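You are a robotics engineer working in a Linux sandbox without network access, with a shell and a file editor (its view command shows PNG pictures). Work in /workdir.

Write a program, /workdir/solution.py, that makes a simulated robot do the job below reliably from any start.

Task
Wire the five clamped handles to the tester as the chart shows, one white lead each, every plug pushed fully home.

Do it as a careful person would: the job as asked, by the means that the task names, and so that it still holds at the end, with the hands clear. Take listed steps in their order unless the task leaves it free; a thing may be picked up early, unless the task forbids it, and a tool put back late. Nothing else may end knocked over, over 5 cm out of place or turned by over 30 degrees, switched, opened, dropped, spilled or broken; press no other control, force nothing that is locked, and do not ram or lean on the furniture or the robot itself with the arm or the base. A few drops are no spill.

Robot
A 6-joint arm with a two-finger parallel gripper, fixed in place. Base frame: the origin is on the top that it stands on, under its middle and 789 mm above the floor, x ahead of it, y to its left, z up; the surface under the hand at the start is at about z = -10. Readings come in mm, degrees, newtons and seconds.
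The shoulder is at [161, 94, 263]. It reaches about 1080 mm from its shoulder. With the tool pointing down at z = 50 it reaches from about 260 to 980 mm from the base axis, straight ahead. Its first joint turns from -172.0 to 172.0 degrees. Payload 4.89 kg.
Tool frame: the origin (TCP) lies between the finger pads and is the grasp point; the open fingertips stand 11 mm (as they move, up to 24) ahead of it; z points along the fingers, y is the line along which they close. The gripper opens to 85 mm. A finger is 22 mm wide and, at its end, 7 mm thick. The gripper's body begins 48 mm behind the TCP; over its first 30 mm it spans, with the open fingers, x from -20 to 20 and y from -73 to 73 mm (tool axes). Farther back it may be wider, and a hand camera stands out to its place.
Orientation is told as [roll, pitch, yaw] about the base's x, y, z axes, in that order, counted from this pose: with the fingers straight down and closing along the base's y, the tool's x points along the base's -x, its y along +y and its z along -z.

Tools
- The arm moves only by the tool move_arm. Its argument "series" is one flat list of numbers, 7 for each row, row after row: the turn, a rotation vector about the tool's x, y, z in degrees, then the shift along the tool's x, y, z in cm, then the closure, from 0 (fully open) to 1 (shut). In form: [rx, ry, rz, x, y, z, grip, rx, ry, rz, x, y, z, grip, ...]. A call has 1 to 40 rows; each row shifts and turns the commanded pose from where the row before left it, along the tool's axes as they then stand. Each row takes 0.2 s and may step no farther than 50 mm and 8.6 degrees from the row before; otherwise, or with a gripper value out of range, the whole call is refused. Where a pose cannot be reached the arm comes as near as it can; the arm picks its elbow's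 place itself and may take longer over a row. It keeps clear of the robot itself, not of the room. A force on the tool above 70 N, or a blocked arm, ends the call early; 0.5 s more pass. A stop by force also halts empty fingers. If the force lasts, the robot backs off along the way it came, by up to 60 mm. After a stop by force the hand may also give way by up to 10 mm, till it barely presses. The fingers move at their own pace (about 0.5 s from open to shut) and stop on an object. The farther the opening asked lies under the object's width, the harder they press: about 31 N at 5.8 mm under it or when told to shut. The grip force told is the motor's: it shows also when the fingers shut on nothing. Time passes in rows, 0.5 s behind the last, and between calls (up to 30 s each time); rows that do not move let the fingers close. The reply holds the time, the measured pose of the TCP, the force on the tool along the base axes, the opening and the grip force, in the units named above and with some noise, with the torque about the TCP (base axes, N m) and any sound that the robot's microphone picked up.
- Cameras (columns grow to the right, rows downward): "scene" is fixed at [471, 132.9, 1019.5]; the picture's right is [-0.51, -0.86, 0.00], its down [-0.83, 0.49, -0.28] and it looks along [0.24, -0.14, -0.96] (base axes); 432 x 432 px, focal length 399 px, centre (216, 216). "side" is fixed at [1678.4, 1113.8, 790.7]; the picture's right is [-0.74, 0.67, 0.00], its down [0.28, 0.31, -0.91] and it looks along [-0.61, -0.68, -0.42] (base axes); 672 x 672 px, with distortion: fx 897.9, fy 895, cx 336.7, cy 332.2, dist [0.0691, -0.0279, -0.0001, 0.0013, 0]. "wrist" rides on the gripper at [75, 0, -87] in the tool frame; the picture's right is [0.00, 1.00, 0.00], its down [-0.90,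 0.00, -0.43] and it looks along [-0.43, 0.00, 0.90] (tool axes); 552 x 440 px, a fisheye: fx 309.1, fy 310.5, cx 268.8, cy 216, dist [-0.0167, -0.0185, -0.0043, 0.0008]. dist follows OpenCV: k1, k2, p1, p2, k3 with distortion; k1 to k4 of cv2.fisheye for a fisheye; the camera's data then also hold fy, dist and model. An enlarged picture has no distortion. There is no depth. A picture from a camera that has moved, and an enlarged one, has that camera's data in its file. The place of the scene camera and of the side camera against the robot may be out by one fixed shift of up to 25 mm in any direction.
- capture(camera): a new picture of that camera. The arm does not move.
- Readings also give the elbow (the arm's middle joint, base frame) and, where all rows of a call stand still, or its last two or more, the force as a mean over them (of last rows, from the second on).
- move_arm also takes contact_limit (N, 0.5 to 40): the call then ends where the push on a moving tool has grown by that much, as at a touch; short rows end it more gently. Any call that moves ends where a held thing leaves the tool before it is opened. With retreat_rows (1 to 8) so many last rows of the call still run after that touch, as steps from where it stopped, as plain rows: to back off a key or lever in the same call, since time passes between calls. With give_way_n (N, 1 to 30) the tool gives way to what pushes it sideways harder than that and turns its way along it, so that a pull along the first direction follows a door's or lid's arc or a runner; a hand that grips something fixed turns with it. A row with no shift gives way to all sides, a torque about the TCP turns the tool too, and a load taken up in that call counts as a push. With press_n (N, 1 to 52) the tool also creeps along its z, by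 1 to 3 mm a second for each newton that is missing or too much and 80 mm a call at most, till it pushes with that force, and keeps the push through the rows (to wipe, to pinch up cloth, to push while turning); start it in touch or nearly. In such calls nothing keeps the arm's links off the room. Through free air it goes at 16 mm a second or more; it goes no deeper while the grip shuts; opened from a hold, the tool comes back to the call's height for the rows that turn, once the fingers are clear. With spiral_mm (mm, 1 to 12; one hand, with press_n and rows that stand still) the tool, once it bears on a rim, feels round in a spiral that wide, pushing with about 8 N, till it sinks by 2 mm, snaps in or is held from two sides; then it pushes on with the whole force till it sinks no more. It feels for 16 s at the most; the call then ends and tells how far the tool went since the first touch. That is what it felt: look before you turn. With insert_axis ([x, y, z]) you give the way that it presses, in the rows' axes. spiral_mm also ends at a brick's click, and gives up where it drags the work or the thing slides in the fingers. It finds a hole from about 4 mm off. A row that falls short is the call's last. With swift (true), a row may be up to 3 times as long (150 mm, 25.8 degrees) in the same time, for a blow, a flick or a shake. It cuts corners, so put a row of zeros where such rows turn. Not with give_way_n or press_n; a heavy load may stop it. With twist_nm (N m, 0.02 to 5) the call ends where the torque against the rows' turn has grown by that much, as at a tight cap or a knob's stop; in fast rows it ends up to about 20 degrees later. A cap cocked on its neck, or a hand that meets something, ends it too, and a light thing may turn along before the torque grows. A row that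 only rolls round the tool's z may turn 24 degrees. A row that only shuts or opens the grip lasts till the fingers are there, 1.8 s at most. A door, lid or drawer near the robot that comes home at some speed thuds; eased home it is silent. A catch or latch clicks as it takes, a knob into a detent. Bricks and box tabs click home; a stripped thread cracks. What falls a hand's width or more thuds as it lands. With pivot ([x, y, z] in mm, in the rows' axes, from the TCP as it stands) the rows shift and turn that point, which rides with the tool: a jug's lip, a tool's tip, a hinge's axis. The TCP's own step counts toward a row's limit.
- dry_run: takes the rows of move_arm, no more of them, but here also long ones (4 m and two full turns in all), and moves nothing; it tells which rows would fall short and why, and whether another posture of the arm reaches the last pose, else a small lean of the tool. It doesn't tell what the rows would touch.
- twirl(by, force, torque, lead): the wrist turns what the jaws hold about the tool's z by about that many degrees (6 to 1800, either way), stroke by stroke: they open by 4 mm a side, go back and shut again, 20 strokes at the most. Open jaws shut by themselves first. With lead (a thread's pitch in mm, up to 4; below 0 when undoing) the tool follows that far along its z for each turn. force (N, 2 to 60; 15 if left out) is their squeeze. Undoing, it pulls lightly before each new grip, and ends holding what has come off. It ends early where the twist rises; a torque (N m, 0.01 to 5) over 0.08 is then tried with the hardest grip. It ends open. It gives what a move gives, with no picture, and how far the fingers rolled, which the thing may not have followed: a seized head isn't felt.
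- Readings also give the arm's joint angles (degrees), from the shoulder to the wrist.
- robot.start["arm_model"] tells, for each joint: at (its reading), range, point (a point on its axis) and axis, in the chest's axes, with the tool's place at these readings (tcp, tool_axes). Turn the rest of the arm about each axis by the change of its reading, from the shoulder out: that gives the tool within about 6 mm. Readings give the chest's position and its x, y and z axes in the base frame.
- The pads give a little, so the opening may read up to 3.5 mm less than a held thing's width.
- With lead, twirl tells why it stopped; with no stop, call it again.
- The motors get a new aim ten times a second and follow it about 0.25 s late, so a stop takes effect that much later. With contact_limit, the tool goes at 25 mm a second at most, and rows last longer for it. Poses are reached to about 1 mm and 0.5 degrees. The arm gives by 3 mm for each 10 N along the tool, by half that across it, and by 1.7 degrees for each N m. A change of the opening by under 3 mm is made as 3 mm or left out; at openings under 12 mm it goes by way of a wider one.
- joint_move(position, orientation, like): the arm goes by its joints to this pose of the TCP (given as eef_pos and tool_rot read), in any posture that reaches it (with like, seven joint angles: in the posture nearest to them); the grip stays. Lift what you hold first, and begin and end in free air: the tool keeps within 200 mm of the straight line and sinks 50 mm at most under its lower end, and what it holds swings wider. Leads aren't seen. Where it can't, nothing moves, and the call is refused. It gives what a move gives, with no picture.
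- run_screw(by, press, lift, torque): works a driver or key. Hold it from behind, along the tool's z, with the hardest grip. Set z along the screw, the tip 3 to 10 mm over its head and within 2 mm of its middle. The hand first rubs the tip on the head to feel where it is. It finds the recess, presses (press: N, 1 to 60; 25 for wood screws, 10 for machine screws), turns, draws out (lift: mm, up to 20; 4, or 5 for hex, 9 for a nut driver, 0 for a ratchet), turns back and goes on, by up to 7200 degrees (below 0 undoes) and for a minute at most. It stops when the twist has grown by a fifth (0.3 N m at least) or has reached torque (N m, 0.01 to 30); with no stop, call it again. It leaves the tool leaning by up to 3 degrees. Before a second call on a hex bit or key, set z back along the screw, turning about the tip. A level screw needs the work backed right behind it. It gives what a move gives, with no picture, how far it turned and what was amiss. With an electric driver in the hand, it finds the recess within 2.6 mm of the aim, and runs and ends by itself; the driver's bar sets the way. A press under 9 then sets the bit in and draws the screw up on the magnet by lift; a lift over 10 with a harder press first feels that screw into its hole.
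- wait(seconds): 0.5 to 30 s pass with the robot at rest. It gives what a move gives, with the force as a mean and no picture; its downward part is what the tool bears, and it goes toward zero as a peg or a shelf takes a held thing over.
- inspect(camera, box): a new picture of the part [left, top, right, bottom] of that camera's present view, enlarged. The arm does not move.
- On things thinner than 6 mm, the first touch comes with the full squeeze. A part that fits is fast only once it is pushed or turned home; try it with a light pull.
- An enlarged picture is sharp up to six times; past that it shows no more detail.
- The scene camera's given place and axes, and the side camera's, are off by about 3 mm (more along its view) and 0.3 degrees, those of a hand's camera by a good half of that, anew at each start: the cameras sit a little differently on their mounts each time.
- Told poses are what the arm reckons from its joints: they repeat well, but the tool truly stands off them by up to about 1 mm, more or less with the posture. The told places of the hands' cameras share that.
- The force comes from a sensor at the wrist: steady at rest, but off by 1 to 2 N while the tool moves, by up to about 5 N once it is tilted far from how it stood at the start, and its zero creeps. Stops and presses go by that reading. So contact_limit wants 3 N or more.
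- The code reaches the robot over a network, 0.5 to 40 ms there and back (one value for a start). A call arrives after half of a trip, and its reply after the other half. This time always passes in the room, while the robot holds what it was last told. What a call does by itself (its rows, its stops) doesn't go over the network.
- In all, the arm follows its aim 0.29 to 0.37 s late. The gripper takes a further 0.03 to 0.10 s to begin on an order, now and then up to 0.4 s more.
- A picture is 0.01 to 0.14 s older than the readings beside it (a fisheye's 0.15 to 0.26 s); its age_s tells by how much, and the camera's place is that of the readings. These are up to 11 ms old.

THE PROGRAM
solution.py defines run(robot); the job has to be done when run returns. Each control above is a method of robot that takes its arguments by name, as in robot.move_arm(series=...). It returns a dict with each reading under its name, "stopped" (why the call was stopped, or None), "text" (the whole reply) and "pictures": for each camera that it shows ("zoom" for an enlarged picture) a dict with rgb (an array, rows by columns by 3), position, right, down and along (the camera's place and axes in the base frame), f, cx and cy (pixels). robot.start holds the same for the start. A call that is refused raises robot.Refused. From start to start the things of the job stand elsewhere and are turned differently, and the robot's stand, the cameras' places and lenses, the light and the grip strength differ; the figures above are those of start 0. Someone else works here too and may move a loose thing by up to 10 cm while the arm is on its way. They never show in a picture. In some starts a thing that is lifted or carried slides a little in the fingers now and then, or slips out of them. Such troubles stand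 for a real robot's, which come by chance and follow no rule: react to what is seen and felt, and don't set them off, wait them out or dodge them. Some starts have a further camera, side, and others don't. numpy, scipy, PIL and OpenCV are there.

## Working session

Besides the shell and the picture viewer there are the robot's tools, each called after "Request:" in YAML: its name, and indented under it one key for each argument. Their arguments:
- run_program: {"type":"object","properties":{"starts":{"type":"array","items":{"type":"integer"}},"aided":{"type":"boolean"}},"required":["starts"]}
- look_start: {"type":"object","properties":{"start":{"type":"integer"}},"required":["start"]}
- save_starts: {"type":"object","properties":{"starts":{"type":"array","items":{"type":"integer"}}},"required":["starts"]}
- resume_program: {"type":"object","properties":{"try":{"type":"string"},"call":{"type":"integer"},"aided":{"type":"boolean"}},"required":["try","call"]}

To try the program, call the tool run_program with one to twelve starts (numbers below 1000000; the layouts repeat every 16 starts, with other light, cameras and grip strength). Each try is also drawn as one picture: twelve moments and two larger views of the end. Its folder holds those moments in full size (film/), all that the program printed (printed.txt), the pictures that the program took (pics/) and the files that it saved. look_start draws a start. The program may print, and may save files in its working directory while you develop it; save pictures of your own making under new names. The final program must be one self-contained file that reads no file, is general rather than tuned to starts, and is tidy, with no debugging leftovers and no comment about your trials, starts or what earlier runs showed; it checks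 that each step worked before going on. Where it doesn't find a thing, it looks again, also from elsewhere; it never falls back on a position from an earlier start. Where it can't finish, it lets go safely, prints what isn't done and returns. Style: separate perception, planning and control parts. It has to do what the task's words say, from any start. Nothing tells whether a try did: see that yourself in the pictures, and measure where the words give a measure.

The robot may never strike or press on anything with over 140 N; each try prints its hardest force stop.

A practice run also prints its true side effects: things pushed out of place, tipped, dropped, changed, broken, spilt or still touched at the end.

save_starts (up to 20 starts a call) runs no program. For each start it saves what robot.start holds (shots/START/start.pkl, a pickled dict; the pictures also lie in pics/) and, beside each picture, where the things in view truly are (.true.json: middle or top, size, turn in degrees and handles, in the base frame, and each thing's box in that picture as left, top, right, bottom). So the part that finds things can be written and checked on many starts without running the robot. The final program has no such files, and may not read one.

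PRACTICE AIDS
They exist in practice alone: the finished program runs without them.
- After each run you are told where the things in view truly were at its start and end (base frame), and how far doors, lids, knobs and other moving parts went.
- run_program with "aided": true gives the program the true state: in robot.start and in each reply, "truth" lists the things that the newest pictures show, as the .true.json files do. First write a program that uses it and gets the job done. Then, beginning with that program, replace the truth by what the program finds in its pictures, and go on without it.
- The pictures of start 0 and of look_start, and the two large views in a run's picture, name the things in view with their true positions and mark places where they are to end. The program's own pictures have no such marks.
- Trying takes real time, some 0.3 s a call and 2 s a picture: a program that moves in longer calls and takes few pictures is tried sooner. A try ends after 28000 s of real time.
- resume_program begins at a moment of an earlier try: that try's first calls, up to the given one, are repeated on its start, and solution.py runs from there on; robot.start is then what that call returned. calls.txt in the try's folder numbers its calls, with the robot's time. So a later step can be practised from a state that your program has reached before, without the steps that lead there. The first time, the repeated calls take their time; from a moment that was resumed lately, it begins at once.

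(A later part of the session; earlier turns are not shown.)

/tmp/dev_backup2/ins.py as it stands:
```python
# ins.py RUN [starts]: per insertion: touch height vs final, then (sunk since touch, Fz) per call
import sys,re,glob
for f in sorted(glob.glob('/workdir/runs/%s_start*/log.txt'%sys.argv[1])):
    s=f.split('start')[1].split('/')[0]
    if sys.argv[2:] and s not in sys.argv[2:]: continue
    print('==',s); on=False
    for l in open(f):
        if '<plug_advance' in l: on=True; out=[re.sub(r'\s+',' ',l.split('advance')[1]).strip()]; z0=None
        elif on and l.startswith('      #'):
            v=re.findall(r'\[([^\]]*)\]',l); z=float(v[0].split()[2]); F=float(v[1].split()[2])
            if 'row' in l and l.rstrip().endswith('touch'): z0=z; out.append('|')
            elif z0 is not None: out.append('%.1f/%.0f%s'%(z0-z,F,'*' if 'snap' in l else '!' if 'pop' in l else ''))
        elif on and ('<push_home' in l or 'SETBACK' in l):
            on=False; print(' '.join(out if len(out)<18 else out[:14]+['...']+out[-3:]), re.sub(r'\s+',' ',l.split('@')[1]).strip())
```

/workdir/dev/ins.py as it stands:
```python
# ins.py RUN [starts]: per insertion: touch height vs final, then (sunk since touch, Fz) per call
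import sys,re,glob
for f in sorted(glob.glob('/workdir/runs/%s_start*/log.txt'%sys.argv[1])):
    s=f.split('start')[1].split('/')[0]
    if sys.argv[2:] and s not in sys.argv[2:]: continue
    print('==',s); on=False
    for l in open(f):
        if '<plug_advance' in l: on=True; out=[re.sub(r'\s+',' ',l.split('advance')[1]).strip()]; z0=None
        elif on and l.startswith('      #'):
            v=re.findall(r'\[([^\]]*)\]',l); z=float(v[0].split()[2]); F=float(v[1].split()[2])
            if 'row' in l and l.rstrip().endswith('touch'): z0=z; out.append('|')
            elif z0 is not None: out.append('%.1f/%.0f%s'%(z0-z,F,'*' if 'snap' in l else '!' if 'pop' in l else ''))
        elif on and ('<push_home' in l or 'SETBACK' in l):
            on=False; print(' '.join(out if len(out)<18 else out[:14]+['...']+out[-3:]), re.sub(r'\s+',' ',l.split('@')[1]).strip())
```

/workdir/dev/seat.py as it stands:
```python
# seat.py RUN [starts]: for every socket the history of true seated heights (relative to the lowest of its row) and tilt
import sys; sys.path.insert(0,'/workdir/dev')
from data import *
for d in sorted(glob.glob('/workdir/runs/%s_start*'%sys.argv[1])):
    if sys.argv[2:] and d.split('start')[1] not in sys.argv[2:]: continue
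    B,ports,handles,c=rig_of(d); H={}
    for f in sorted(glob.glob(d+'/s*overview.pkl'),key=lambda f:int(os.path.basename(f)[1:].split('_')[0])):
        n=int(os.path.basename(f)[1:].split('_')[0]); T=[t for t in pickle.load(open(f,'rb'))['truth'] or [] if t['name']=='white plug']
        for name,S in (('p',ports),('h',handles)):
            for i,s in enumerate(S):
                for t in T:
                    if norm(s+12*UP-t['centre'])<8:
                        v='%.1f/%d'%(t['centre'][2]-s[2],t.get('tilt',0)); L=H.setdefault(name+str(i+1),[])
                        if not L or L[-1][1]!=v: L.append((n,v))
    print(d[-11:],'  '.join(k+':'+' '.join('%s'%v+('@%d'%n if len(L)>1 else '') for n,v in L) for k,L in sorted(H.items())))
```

Request:
run_program:
  starts: [40,41,42,43,44,45,46,47]
  aided: true

```text
start 40: the program ran to its end; ended at 1062 s after 480 calls; force stops 0; side effects: none; picture: runs/023_start40/film.png
truly, at the start (base frame, mm): white lead middle [660.0, -800.0, -5.0]; white plug middle [755.0, -749.0, -2.0], turned 129.0 degrees; white plug middle [730.0, -718.0, -2.0], turned 129.0 degrees; white lead middle [562.0, -809.0, -5.0]; white plug middle [658.0, -714.0, -2.0], turned 124.0 degrees; white plug middle [599.0, -775.0, -2.0], turned 129.0 degrees; white lead middle [530.0, -672.0, -5.0]; white plug middle [606.0, -589.0, -2.0], turned 124.0 degrees; white plug middle [610.0, -637.0, -2.0], turned 154.0 degrees; white lead middle [253.0, -375.0, -6.0]; white plug middle [354.0, -303.0, -2.0], turned 142.0 degrees; white plug middle [296.0, -294.0, -2.0], turned 135.0 degrees; white lead middle [156.0, -231.0, -5.0]; white plug middle [274.0, -240.0, -2.0], turned 109.0 degrees; white plug middle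 [226.0, -141.0, -2.0], turned 93.0 degrees; finished handle number eleven plus button middle [-139.0, -380.0, 26.0], slid to -0.0 (shut 0.0, open 1.0)
truly, at the end (base frame, mm): white lead middle [335.0, -476.0, 164.0]; white plug middle [327.0, -585.0, 185.0], turned -139.0 degrees; white plug middle [326.0, -428.0, 54.0], turned 120.0 degrees; white lead middle [288.0, -460.0, 133.0]; white plug middle [365.0, -474.0, 54.0], turned 120.0 degrees; white plug middle [249.0, -494.0, 185.0], turned 151.0 degrees; white lead middle [383.0, -607.0, 143.0]; white plug middle [404.0, -519.0, 54.0], turned -149.0 degrees; white plug middle [405.0, -676.0, 185.0], turned 130.0 degrees; white lead middle [350.0, -527.0, 122.0]; white plug middle [288.0, -540.0, 185.0], turned -140.0 degrees; white plug middle [443.0, -565.0, 54.0], turned 120.0 degrees; white lead middle [412.0, -665.0, 128.0]; white plug middle [366.0, -631.0, 185.0], turned 40.0 degrees; white plug middle [482.0, -611.0, 54.0], turned 31.0 degrees
truly, parts that move: finished handle number eleven plus button slides from 0 (shut) to 1 (open) mm: -0 at the start, -0 to -0 on the way, -0 at the end; finished handle number eleven mode button slides from 0 (shut) to 1 (open) mm: -0 at the start, -0 to -0 on the way, -0 at the end; finished handle number eleven power button slides from 0 (shut) to 1 (open) mm: -0 at the start, -0 to -0 on the way, -0 at the end; finished handle number eleven minus button slides from 0 (shut) to 1 (open) mm: -0 at the start, -0 to -0 on the way, -0 at the end

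start 41: the program ran to its end; ended at 1048 s after 546 calls; force stops 0; side effects: none; picture: runs/023_start41/film.png
truly, at the start (base frame, mm): white lead middle [1038.0, 54.0, -2.0]; white plug middle [1065.0, 166.0, 2.0], turned 164.0 degrees; white plug middle [1006.0, 151.0, 2.0], turned -168.0 degrees; white lead middle [940.0, 6.0, -2.0]; white plug middle [991.0, 101.0, 2.0], turned 162.0 degrees; white plug middle [953.0, 113.0, 2.0], turned 162.0 degrees; white lead middle [924.0, 79.0, -1.0]; white plug middle [904.0, 185.0, 2.0], turned -159.0 degrees; white plug middle [867.0, 171.0, 2.0], turned -159.0 degrees; white lead middle [458.0, -23.0, -1.0]; white plug middle [462.0, 70.0, 2.0], turned -155.0 degrees; white plug middle [437.0, 90.0, 2.0], turned 178.0 degrees; white lead middle [419.0, 31.0, -2.0]; white plug middle [391.0, 135.0, 2.0], turned -154.0 degrees; white plug middle [355.0, 118.0, 2.0], turned -154.0 degrees
truly, at the end (base frame, mm): white lead middle [606.0, 11.0, 148.0]; white plug middle [675.0, -36.0, 189.0], turned -178.0 degrees; white plug middle [553.0, 63.0, 58.0], turned 172.0 degrees; white lead middle [563.0, 14.0, 124.0]; white plug middle [555.0, -38.0, 189.0], turned -158.0 degrees; white plug middle [613.0, 65.0, 58.0], turned 173.0 degrees; white lead middle [707.0, 29.0, 190.0]; white plug middle [795.0, -32.0, 189.0], turned -86.0 degrees; white plug middle [673.0, 66.0, 58.0], turned 172.0 degrees; white lead middle [644.0, 2.0, 119.0]; white plug middle [615.0, -38.0, 189.0], turned 91.0 degrees; white plug middle [733.0, 68.0, 58.0], turned -98.0 degrees; white lead middle [771.0, 36.0, 161.0]; white plug middle [735.0, -34.0, 189.0], turned 92.0 degrees; white plug middle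 [793.0, 69.0, 58.0], turned 172.0 degrees
truly, parts that move: finished handle number eleven power button slides from 0 (shut) to 1 (open) mm: -0 at the start, -0 to -0 on the way, -0 at the end

start 42: the program ran to its end; ended at 839 s after 429 calls; force stops 0; side effects: none; picture: runs/023_start42/film.png
truly, at the start (base frame, mm): white lead middle [932.0, -138.0, -1.0]; white plug middle [943.0, -26.0, 3.0], turned -170.0 degrees; white plug middle [907.0, -47.0, 3.0], turned 169.0 degrees; white lead middle [996.0, -73.0, -1.0]; white plug middle [1029.0, 23.0, 3.0], turned 142.0 degrees; white plug middle [979.0, 35.0, 3.0], turned 170.0 degrees; white lead middle [845.0, -67.0, -1.0]; white plug middle [880.0, 37.0, 3.0], turned 177.0 degrees; white plug middle [762.0, 26.0, 3.0], turned -159.0 degrees; white lead middle [467.0, -51.0, 1.0]; white plug middle [440.0, 30.0, 3.0], turned -116.0 degrees; white plug middle [462.0, 38.0, 3.0], turned -139.0 degrees; white lead middle [244.0, -76.0, -1.0]; white plug middle [342.0, -28.0, 3.0], turned 125.0 degrees; white plug middle [317.0, 3.0, 3.0], turned 136.0 degrees
truly, at the end (base frame, mm): white lead middle [503.0, -124.0, 134.0]; white plug middle [518.0, -177.0, 190.0], turned 16.0 degrees; white plug middle [585.0, -79.0, 59.0], turned 166.0 degrees; white lead middle [564.0, -116.0, 166.0]; white plug middle [637.0, -184.0, 190.0], turned 176.0 degrees; white plug middle [525.0, -75.0, 59.0], turned 166.0 degrees; white lead middle [721.0, -149.0, 125.0]; white plug middle [697.0, -189.0, 190.0], turned 176.0 degrees; white plug middle [764.0, -92.0, 59.0], turned 167.0 degrees; white lead middle [683.0, -145.0, 159.0]; white plug middle [645.0, -83.0, 59.0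], turned -14.0 degrees; white plug middle [758.0, -193.0, 190.0], turned -67.0 degrees; white lead middle [631.0, -123.0, 134.0]; white plug middle [704.0, -88.0, 59.0], turned -14.0 degrees; white plug middle [578.0, -181.0, 190.0], turned 85.0 degrees

start 43: the program ran to its end; ended at 752 s after 399 calls; force stops 0; side effects: none; picture: runs/023_start43/film.png
truly, at the start (base frame, mm): white lead middle [758.0, -653.0, -4.0]; white plug middle [860.0, -641.0, -1.0], turned 116.0 degrees; white plug middle [835.0, -556.0, -1.0], turned 127.0 degrees; white lead middle [679.0, -627.0, -4.0]; white plug middle [740.0, -601.0, -1.0], turned 139.0 degrees; white plug middle [777.0, -531.0, -1.0], turned 126.0 degrees; white lead middle [635.0, -603.0, -3.0]; white plug middle [693.0, -552.0, -1.0], turned 140.0 degrees; white plug middle [729.0, -515.0, -1.0], turned 123.0 degrees; white lead middle [317.0, -291.0, -4.0]; white plug middle [361.0, -180.0, -1.0], turned 146.0 degrees; white plug middle [388.0, -243.0, -1.0], turned 164.0 degrees; white lead middle [184.0, -349.0, -4.0]; white plug middle [276.0, -275.0, -1.0], turned 137.0 degrees; white plug middle [212.0, -251.0, -1.0], turned 162.0 degrees
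truly, at the end (base frame, mm): white lead middle [427.0, -448.0, 152.0]; white plug middle [411.0, -524.0, 186.0], turned 141.0 degrees; white plug middle [384.0, -368.0, 55.0], turned 131.0 degrees; white lead middle [341.0, -389.0, 134.0]; white plug middle [319.0, -446.0, 186.0], turned -20.0 degrees; white plug middle [430.0, -407.0, 55.0], turned 130.0 degrees; white lead middle [479.0, -517.0, 149.0]; white plug middle [504.0, -600.0, 186.0], turned 140.0 degrees; white plug middle [476.0, -445.0, 55.0], turned 130.0 degrees; white lead middle [438.0, -467.0, 143.0]; white plug middle [523.0, -483.0, 55.0], turned 130.0 degrees; white plug middle [366.0, -485.0, 186.0], turned 170.0 degrees; white lead middle [481.0, -508.0, 133.0]; white plug middle [458.0, -562.0, 186.0], turned -37.0 degrees; white plug middle [569.0, -521.0, 55.0], turned 130.0 degrees

start 44: the program ran to its end; ended at 786 s after 403 calls; force stops 0; side effects: none; picture: runs/023_start44/film.png
truly, at the start (base frame, mm): white lead middle [656.0, -728.0, -5.0]; white plug middle [695.0, -618.0, -3.0], turned 140.0 degrees; white plug middle [701.0, -667.0, -2.0], turned 118.0 degrees; white lead middle [705.0, -670.0, -7.0]; white plug middle [804.0, -624.0, -3.0], turned 128.0 degrees; white plug middle [779.0, -592.0, -3.0], turned 128.0 degrees; white lead middle [638.0, -644.0, -2.0]; white plug middle [690.0, -549.0, -3.0], turned 152.0 degrees; white plug middle [734.0, -703.0, -2.0], turned 39.0 degrees; white lead middle [327.0, -336.0, -6.0]; white plug middle [455.0, -309.0, -3.0], turned 89.0 degrees; white plug middle [346.0, -239.0, -3.0], turned 146.0 degrees; white lead middle [107.0, -346.0, -7.0]; white plug middle [201.0, -302.0, -3.0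], turned 117.0 degrees; white plug middle [152.0, -237.0, -3.0], turned 145.0 degrees
truly, at the end (base frame, mm): white lead middle [352.0, -469.0, 150.0]; white plug middle [367.0, -386.0, 53.0], turned -143.0 degrees; white plug middle [387.0, -542.0, 184.0], turned 47.0 degrees; white lead middle [341.0, -429.0, 121.0]; white plug middle [298.0, -461.0, 184.0], turned 150.0 degrees; white plug middle [411.0, -426.0, 53.0], turned 127.0 degrees; white lead middle [444.0, -550.0, 162.0]; white plug middle [455.0, -467.0, 53.0], turned 127.0 degrees; white plug middle [475.0, -623.0, 184.0], turned 137.0 degrees; white lead middle [467.0, -559.0, 132.0]; white plug middle [544.0, -548.0, 53.0], turned 127.0 degrees; white plug middle [431.0, -582.0, 184.0], turned 138.0 degrees; white lead middle [421.0, -504.0, 119.0]; white plug middle [500.0, -508.0, 55.0], turned 124.0 degrees; white plug middle [343.0, -501.0, 184.0], turned 138.0 degrees

start 45: the program ran to its end; ended at 1110 s after 575 calls; force stops 0; side effects: none; picture: runs/023_start45/film.png
truly, at the start (base frame, mm): white lead middle [1039.0, -182.0, -2.0]; white plug middle [1057.0, -60.0, 0.0], turned 170.0 degrees; white plug middle [1025.0, -98.0, 0.0], turned -169.0 degrees; white lead middle [986.0, -190.0, -1.0]; white plug middle [1002.0, -77.0, 1.0], turned 180.0 degrees; white plug middle [911.0, -107.0, 0.0], turned -135.0 degrees; white lead middle [869.0, -124.0, -3.0]; white plug middle [867.0, -9.0, 0.0], turned 180.0 degrees; white plug middle [820.0, -37.0, 0.0], turned -146.0 degrees; white lead middle [464.0, -97.0, 4.0]; white plug middle [521.0, 19.0, 0.0], turned -168.0 degrees; white plug middle [451.0, -35.0, 0.0], turned 142.0 degrees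; white lead middle [401.0, -111.0, -3.0]; white plug middle [395.0, 6.0, 0.0], turned -178.0 degrees; white plug middle [359.0, -26.0, 0.0], turned -149.0 degrees
truly, at the end (base frame, mm): white lead middle [578.0, -130.0, 163.0]; white plug middle [637.0, -223.0, 187.0], turned -96.0 degrees; white plug middle [530.0, -108.0, 56.0], turned 163.0 degrees; white lead middle [510.0, -158.0, 134.0]; white plug middle [518.0, -209.0, 187.0], turned -77.0 degrees; white plug middle [590.0, -115.0, 56.0], turned 163.0 degrees; white lead middle [671.0, -185.0, 168.0]; white plug middle [649.0, -123.0, 56.0], turned 164.0 degrees; white plug middle [756.0, -238.0, 187.0], turned 174.0 degrees; white lead middle [685.0, -184.0, 136.0]; white plug middle [768.0, -137.0, 56.0], turned 164.0 degrees; white plug middle [697.0, -230.0, 187.0], turned 84.0 degrees; white lead middle [609.0, -157.0, 127.0]; white plug middle [578.0, -216.0, 187.0], turned -6.0 degrees; white plug middle [709.0, -130.0, 56.0], turned 163.0 degrees

start 46: the program ran to its end; ended at 907 s after 441 calls; force stops 0; side effects: none; picture: runs/023_start46/film.png
truly, at the start (base frame, mm): white lead middle [660.0, -789.0, -3.0]; white plug middle [744.0, -727.0, 0.0], turned 126.0 degrees; white plug middle [724.0, -700.0, 0.0], turned 144.0 degrees; white lead middle [523.0, -764.0, -4.0]; white plug middle [654.0, -728.0, 0.0], turned 92.0 degrees; white plug middle [576.0, -734.0, 0.0], turned 98.0 degrees; white lead middle [574.0, -609.0, -3.0]; white plug middle [674.0, -552.0, 0.0], turned 143.0 degrees; white plug middle [581.0, -488.0, 0.0], turned 168.0 degrees; white lead middle [229.0, -356.0, -4.0]; white plug middle [284.0, -313.0, 0.0], turned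 160.0 degrees; white plug middle [275.0, -246.0, 0.0], turned -175.0 degrees; white lead middle [162.0, -177.0, -3.0]; white plug middle [244.0, -242.0, 0.0], turned 56.0 degrees; white plug middle [280.0, -167.0, 0.0], turned 94.0 degrees
truly, at the end (base frame, mm): white lead middle [326.0, -473.0, 146.0]; white plug middle [338.0, -556.0, 187.0], turned 133.0 degrees; white plug middle [331.0, -399.0, 56.0], turned 123.0 degrees; white lead middle [300.0, -435.0, 124.0]; white plug middle [257.0, -468.0, 187.0], turned 153.0 degrees; white plug middle [371.0, -443.0, 56.0], turned 123.0 degrees; white lead middle [457.0, -570.0, 146.0]; white plug middle [379.0, -600.0, 187.0], turned -137.0 degrees; white plug middle [494.0, -575.0, 56.0], turned 123.0 degrees; white lead middle [387.0, -534.0, 176.0]; white plug middle [419.0, -644.0, 187.0], turned -137.0 degrees; white plug middle [413.0, -487.0, 56.0], turned 122.0 degrees; white lead middle [387.0, -567.0, 178.0]; white plug middle [297.0, -512.0, 187.0], turned 42.0 degrees; white plug middle [453.0, -531.0, 56.0], turned 32.0 degrees
truly, parts that move: finished handle number eleven power button slides from 0 (shut) to 1 (open) mm: -0 at the start, -0 to -0 on the way, -0 at the end; finished handle number eleven mode button slides from 0 (shut) to 1 (open) mm: -0 at the start, -0 to -0 on the way, -0 at the end; finished handle number eleven plus button slides from 0 (shut) to 1 (open) mm: -0 at the start, -0 to -0 on the way, -0 at the end; finished handle number eleven minus button slides from 0 (shut) to 1 (open) mm: -0 at the start, -0 to -0 on the way, -0 at the end

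start 47: the program ran to its end; ended at 882 s after 433 calls; force stops 0; side effects: none; picture: runs/023_start47/film.png
truly, at the start (base frame, mm): white lead middle [990.0, -220.0, 1.0]; white plug middle [996.0, -103.0, 3.0], turned -162.0 degrees; white plug middle [976.0, -137.0, 4.0], turned 171.0 degrees; white lead middle [942.0, -142.0, 2.0]; white plug middle [978.0, -42.0, 3.0], turned 168.0 degrees; white plug middle [939.0, -33.0, 3.0], turned 169.0 degrees; white lead middle [871.0, -125.0, 0.0]; white plug middle [863.0, 2.0, 3.0], turned -146.0 degrees; white plug middle [808.0, -60.0, 3.0], turned -173.0 degrees; white lead middle [411.0, -83.0, 1.0]; white plug middle [458.0, 17.0, 3.0], turned 164.0 degrees; white plug middle [422.0, 21.0, 3.0], turned 163.0 degrees; white lead middle [346.0, -107.0, 0.0]; white plug middle [348.0, -3.0, 3.0], turned -171.0 degrees; white plug middle [309.0, -2.0, 3.0], turned -169.0 degrees
truly, at the end (base frame, mm): white lead middle [569.0, -138.0, 164.0]; white plug middle [626.0, -227.0, 190.0], turned -97.0 degrees; white plug middle [519.0, -112.0, 59.0], turned 163.0 degrees; white lead middle [519.0, -162.0, 128.0]; white plug middle [507.0, -212.0, 190.0], turned -167.0 degrees; white plug middle [579.0, -119.0, 59.0], turned 164.0 degrees; white lead middle [665.0, -159.0, 192.0]; white plug middle [745.0, -241.0, 190.0], turned -7.0 degrees; white plug middle [638.0, -126.0, 59.0], turned 163.0 degrees; white lead middle [628.0, -185.0, 126.0]; white plug middle [698.0, -133.0, 59.0], turned -16.0 degrees; white plug middle [566.0, -220.0, 190.0], turned -7.0 degrees; white lead middle [696.0, -193.0, 143.0]; white plug middle [757.0, -141.0, 59.0], turned 163.0 degrees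; white plug middle [685.0, -235.0, 190.0], turned 173.0 degrees
truly, parts that move: finished handle number eleven power button slides from 0 (shut) to 1 (open) mm: -0 at the start, -0 to -0 on the way, -0 at the end; finished handle number eleven plus button slides from 0 (shut) to 1 (open) mm: -0 at the start, -0 to -0 on the way, -0 at the end; finished handle number eleven minus button slides from 0 (shut) to 1 (open) mm: -0 at the start, -0 to -0 on the way, -0 at the end
```

```bash
cd /workdir; grep -H "SETBACK\|leant\|pop\|thud" runs/023_*/log.txt | cut -c6-250; python3 dev/seat.py 023 | cut -c1-250
```

```text
023_start40/log.txt:   !!SETBACK find_socket @94 the pin did not find the socket
023_start41/log.txt:   !!SETBACK pick @207 there is no room to grasp the lead
023_start41/log.txt:      #212 t388.8 r607 n10  [-212.7   85.   306.6] F [ 0.1 -0.2 -0.5] g 25.6 J6 -120.5 heard: thud
023_start41/log.txt:      #453 t865.2 r1375 n12 4.0 [-42.6 115.7  32. ] F [-0.7  1.   2.6] g 12.2 J6 -148.0 the forearm leant on something, up to 9 N stopped in row 11: touch
023_start41/log.txt:      #454 t866.1 r1378 n1  [-42.8 115.9  33.2] F [-0.7  1.   2.4] g 12.2 J6 -148.0 the forearm leant on something, up to 7 N
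023_start41/log.txt:      #455 t867.1 r1380 n1  [-42.7 115.8  33.2] F [-0.7  0.7  2.5] g 26.3 J6 -148.0 the forearm leant on something, up to 4 N
023_start45/log.txt:      #30 t67.1 r88 n27  [140.1 134.2 202.7] F [-0.8  0.2  0.1] g 12.4 J6 105.8 heard: thud, thud
023_start45/log.txt:      #32 t73.2 r99 n27  [140.3 134.2 202.4] F [-0.2  0.6  0.3] g 12.4 J6 106.2 heard: thud
023_start45/log.txt:      #34 t79.3 r111 n27  [140.  134.5 202.1] F [1.  0.2 0. ] g 12.4 J6 105.9 heard: thud, thud
023_start45/log.txt:   !!SETBACK put_down @442 there is no clear way for the arm
023_start45/log.txt:   !!SETBACK put_down @459 there is no clear way for the arm
023_start45/log.txt:   !!SETBACK put_down @476 there is no clear way for the arm
023_start45/log.txt:   !!SETBACK put_down @493 there is no clear way for the arm
023_start45/log.txt:      #508 t962.0 r1459 n2  [-112.6   22.6   89.2] F [-1.8  4.5 -0.6] g 11.9 J6 119.0 heard: pop
023_start46/log.txt:      #218 t439.2 r663 n27  [ 20.1 133.9 199.7] F [ 0.6  0.3 -0.7] g 12.0 J6 103.5 heard: thud, thud
023_start40 h1:11.7/0  h2:11.8/2@219 11.8/1@391  h3:11.7/2  h4:11.8/1  h5:11.7/2  p1:12.0/1  p2:12.0/3@190 12.0/1@219 12.0/0@276  p3:11.9/1@276 11.9/0@307  p4:12.0/2@360 12.0/1@391 12.0/0@445  p5:12.1/2@445 12.1/1@476
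023_start41 h1:11.3/1@122 11.3/0@327  h2:11.4/1@258 11.4/2@383 11.4/3@491  h3:11.3/2@327 11.3/1@383  h4:11.3/3@434 11.3/2@491  h5:11.3/1  p1:12.0/3@74 12.0/1@122  p2:12.0/0  p3:12.1/3@295 12.1/1@327  p4:12.2/2@383 12.2/1@434  p5:12.3/2@491 12.3/1@542
023_start42 h1:10.7/1  h2:10.8/0  h3:10.6/2  h4:10.8/1@341 10.8/0@391  h5:10.7/3  p1:12.3/0  p2:12.3/1  p3:12.2/2@230 12.2/1@258  p4:12.2/2@310 12.2/1@341 12.2/0@391  p5:12.2/2@391 12.2/1@425
023_start43 h1:10.0/2@93 10.0/1@127  h2:10.0/2@155 10.0/1@235  h3:10.0/0  h4:10.0/2  h5:10.0/2  p1:11.8/0  p2:11.7/1@127 11.7/0@155  p3:11.6/3@207 11.6/2@235  p4:11.6/1@287 11.6/0@315  p5:11.5/1@367 11.5/0@395
023_start44 h1:11.0/0  h2:10.8/2  h3:11.2/0  h4:10.7/0  h5:10.9/1  p1:12.8/1@51 12.8/0@77  p2:14.8/3@135 14.8/2@185 14.8/1@399  p3:12.6/3@214 12.6/1@240  p4:12.5/1  p5:12.3/2@371 12.3/1@399
023_start45 h1:11.2/2  h2:11.1/1  h3:11.3/1  h4:11.0/1@375 11.0/0@429 11.0/1@537  h5:11.2/1  p1:11.8/2@56 11.8/1@87  p2:11.8/0  p3:11.7/2@255 11.7/1@288  p4:11.6/1@343 11.6/0@375  p5:11.5/1@429 11.5/0@571
023_start46 h1:12.5/1  h2:12.6/2@198 12.6/1@437  h3:12.6/0  h4:12.6/3  h5:12.5/1  p1:12.3/2@44 12.3/1@88 12.3/0@168  p2:12.2/3@168 12.2/1@198  p3:12.1/1  p4:12.0/4@330 12.0/2@358  p5:12.0/1@411 12.0/0@437
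023_start47 h1:10.7/0  h2:10.5/1  h3:10.9/3  h4:10.3/2  h5:10.6/0  p1:12.7/1  p2:12.5/1  p3:12.4/2@234 12.4/1@265  p4:12.4/0  p5:12.3/1
```

```bash
cd /workdir && python3 dev/ins.py 023 44 | cut -c1-400; grep -h "push_home" runs/023_*/log.txt | awk '{print $6,$7,$8,$9,$10}' | tr -d '[]' | awk '{printf "%s ", $1} NR%10==0{print ""}'
```

```text
== 44
@31 (0.40 0.66) TRUE [ 1.3 -0.8 0.7] tilt 5 | 5.0/0 4.8/7 4.9/12 5.1/14 5.5/16 5.5/21 5.7/25 5.7/24 5.6/28 8.6/21* 9.6/26 10.6/26 9.6/26 10.3/27 10.4/0 48 seated 1 tip [ 8.7 0.1 -1.2]
@66 (-0.00 0.47) TRUE [0.3 0.9 0.6] tilt 0 | 6.7/3* 6.5/12 6.9/16 6.4/20 6.6/23 6.6/1 74 seated 2 tip [ 9.9 -0.2 -0.7]
@119 (0.10 0.67) TRUE [ 0.4 -0.2 0.4] tilt 3 | 5.9/-0 5.6/7 5.8/12 6.2/17 7.5/17* 8.1/20 9.3/24 7.7/23 8.1/25 7.5/1 132 seated 3 tip [ 6.9 0. -1.6]
@169 (0.10 0.52) TRUE [1.3 0.4 0. ] tilt 5 | 7.6/1 6.9/10 6.8/14 8.3/20* 8.7/24 9.9/26 8.5/26 9.6/25 9.6/2 182 seated 4 tip [10.6 0.7 -1.1]
@203 (0.30 0.70) TRUE [ 0.7 -0.4 -0.3] tilt 4 | 6.4/-1* 6.1/6 7.8/11 6.0/16 6.8/21 6.8/-1 211 seated 5 tip [ 8.1 -1. -0.7]
@229 (-0.40 0.49) TRUE [0.7 0. 0.1] tilt 0 | 6.5/2* 6.7/10 7.9/13 7.3/19 7.5/22 7.5/2 237 seated 6 tip [ 9.3 -0.7 -0.6]
@279 (1.20 0.70) TRUE [ 1.6 -0.5 0.4] tilt 1 | 7.2/-2* 7.0/6 8.0/11 6.9/16 7.7/18 7.6/-5 287 seated 7 tip [ 8.9 -1.2 -0.8]
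@305 (0.80 0.57) TRUE [ 0.4 -0.4 0.7] tilt 2 | 9.2/3* 8.8/12 9.5/20 7.9/21 8.7/25 8.7/2 315 seated 8 tip [11.2 1.4 -0.8]
@357 (0.30 0.72) TRUE [1.9 0.1 0.1] tilt 2 | 5.4/-0 5.4/7 6.6/8 8.0/11* 8.2/17 8.9/18 7.6/20 8.1/21 8.1/-1 368 seated 9 tip [ 7.8 -1.6 -0.9]
@386 (-0.30 0.62) TRUE [ 0.5 -0. 0.5] tilt 1 | 8.6/4* 8.2/10 8.8/17 7.4/21 8.1/24 8.1/2 396 seated 10 tip [ 9.9 0.3 -1.2]
9.1 9.1 9.3 9.8 9.7 8.8 9.4 9.3 9.3 9.4 
9.6 9.4 9.7 8.7 9.5 9.1 9.4 9.7 9. 9.9 
8.7 9.8 9. 9.9 9. 10.1 8.6 9.8 8.7 9. 
7.6 9.8 7.8 9.9 7.3 10.3 8.5 10. 8.9 10. 
8.7 9.9 6.9 10.6 8.1 9.3 8.9 11.2 7.8 9.9 
8.9 10.3 9.6 10.3 9.7 9.6 9.7 10. 9.9 9.1 
9.8 9.8 8.2 9.7 9.1 9.9 9.3 10. 8.9 11.1 
8.8 7.7 9.5 8.2 9.6 7.8 8.2 8.7 9.3 7.9 
10.1 
```

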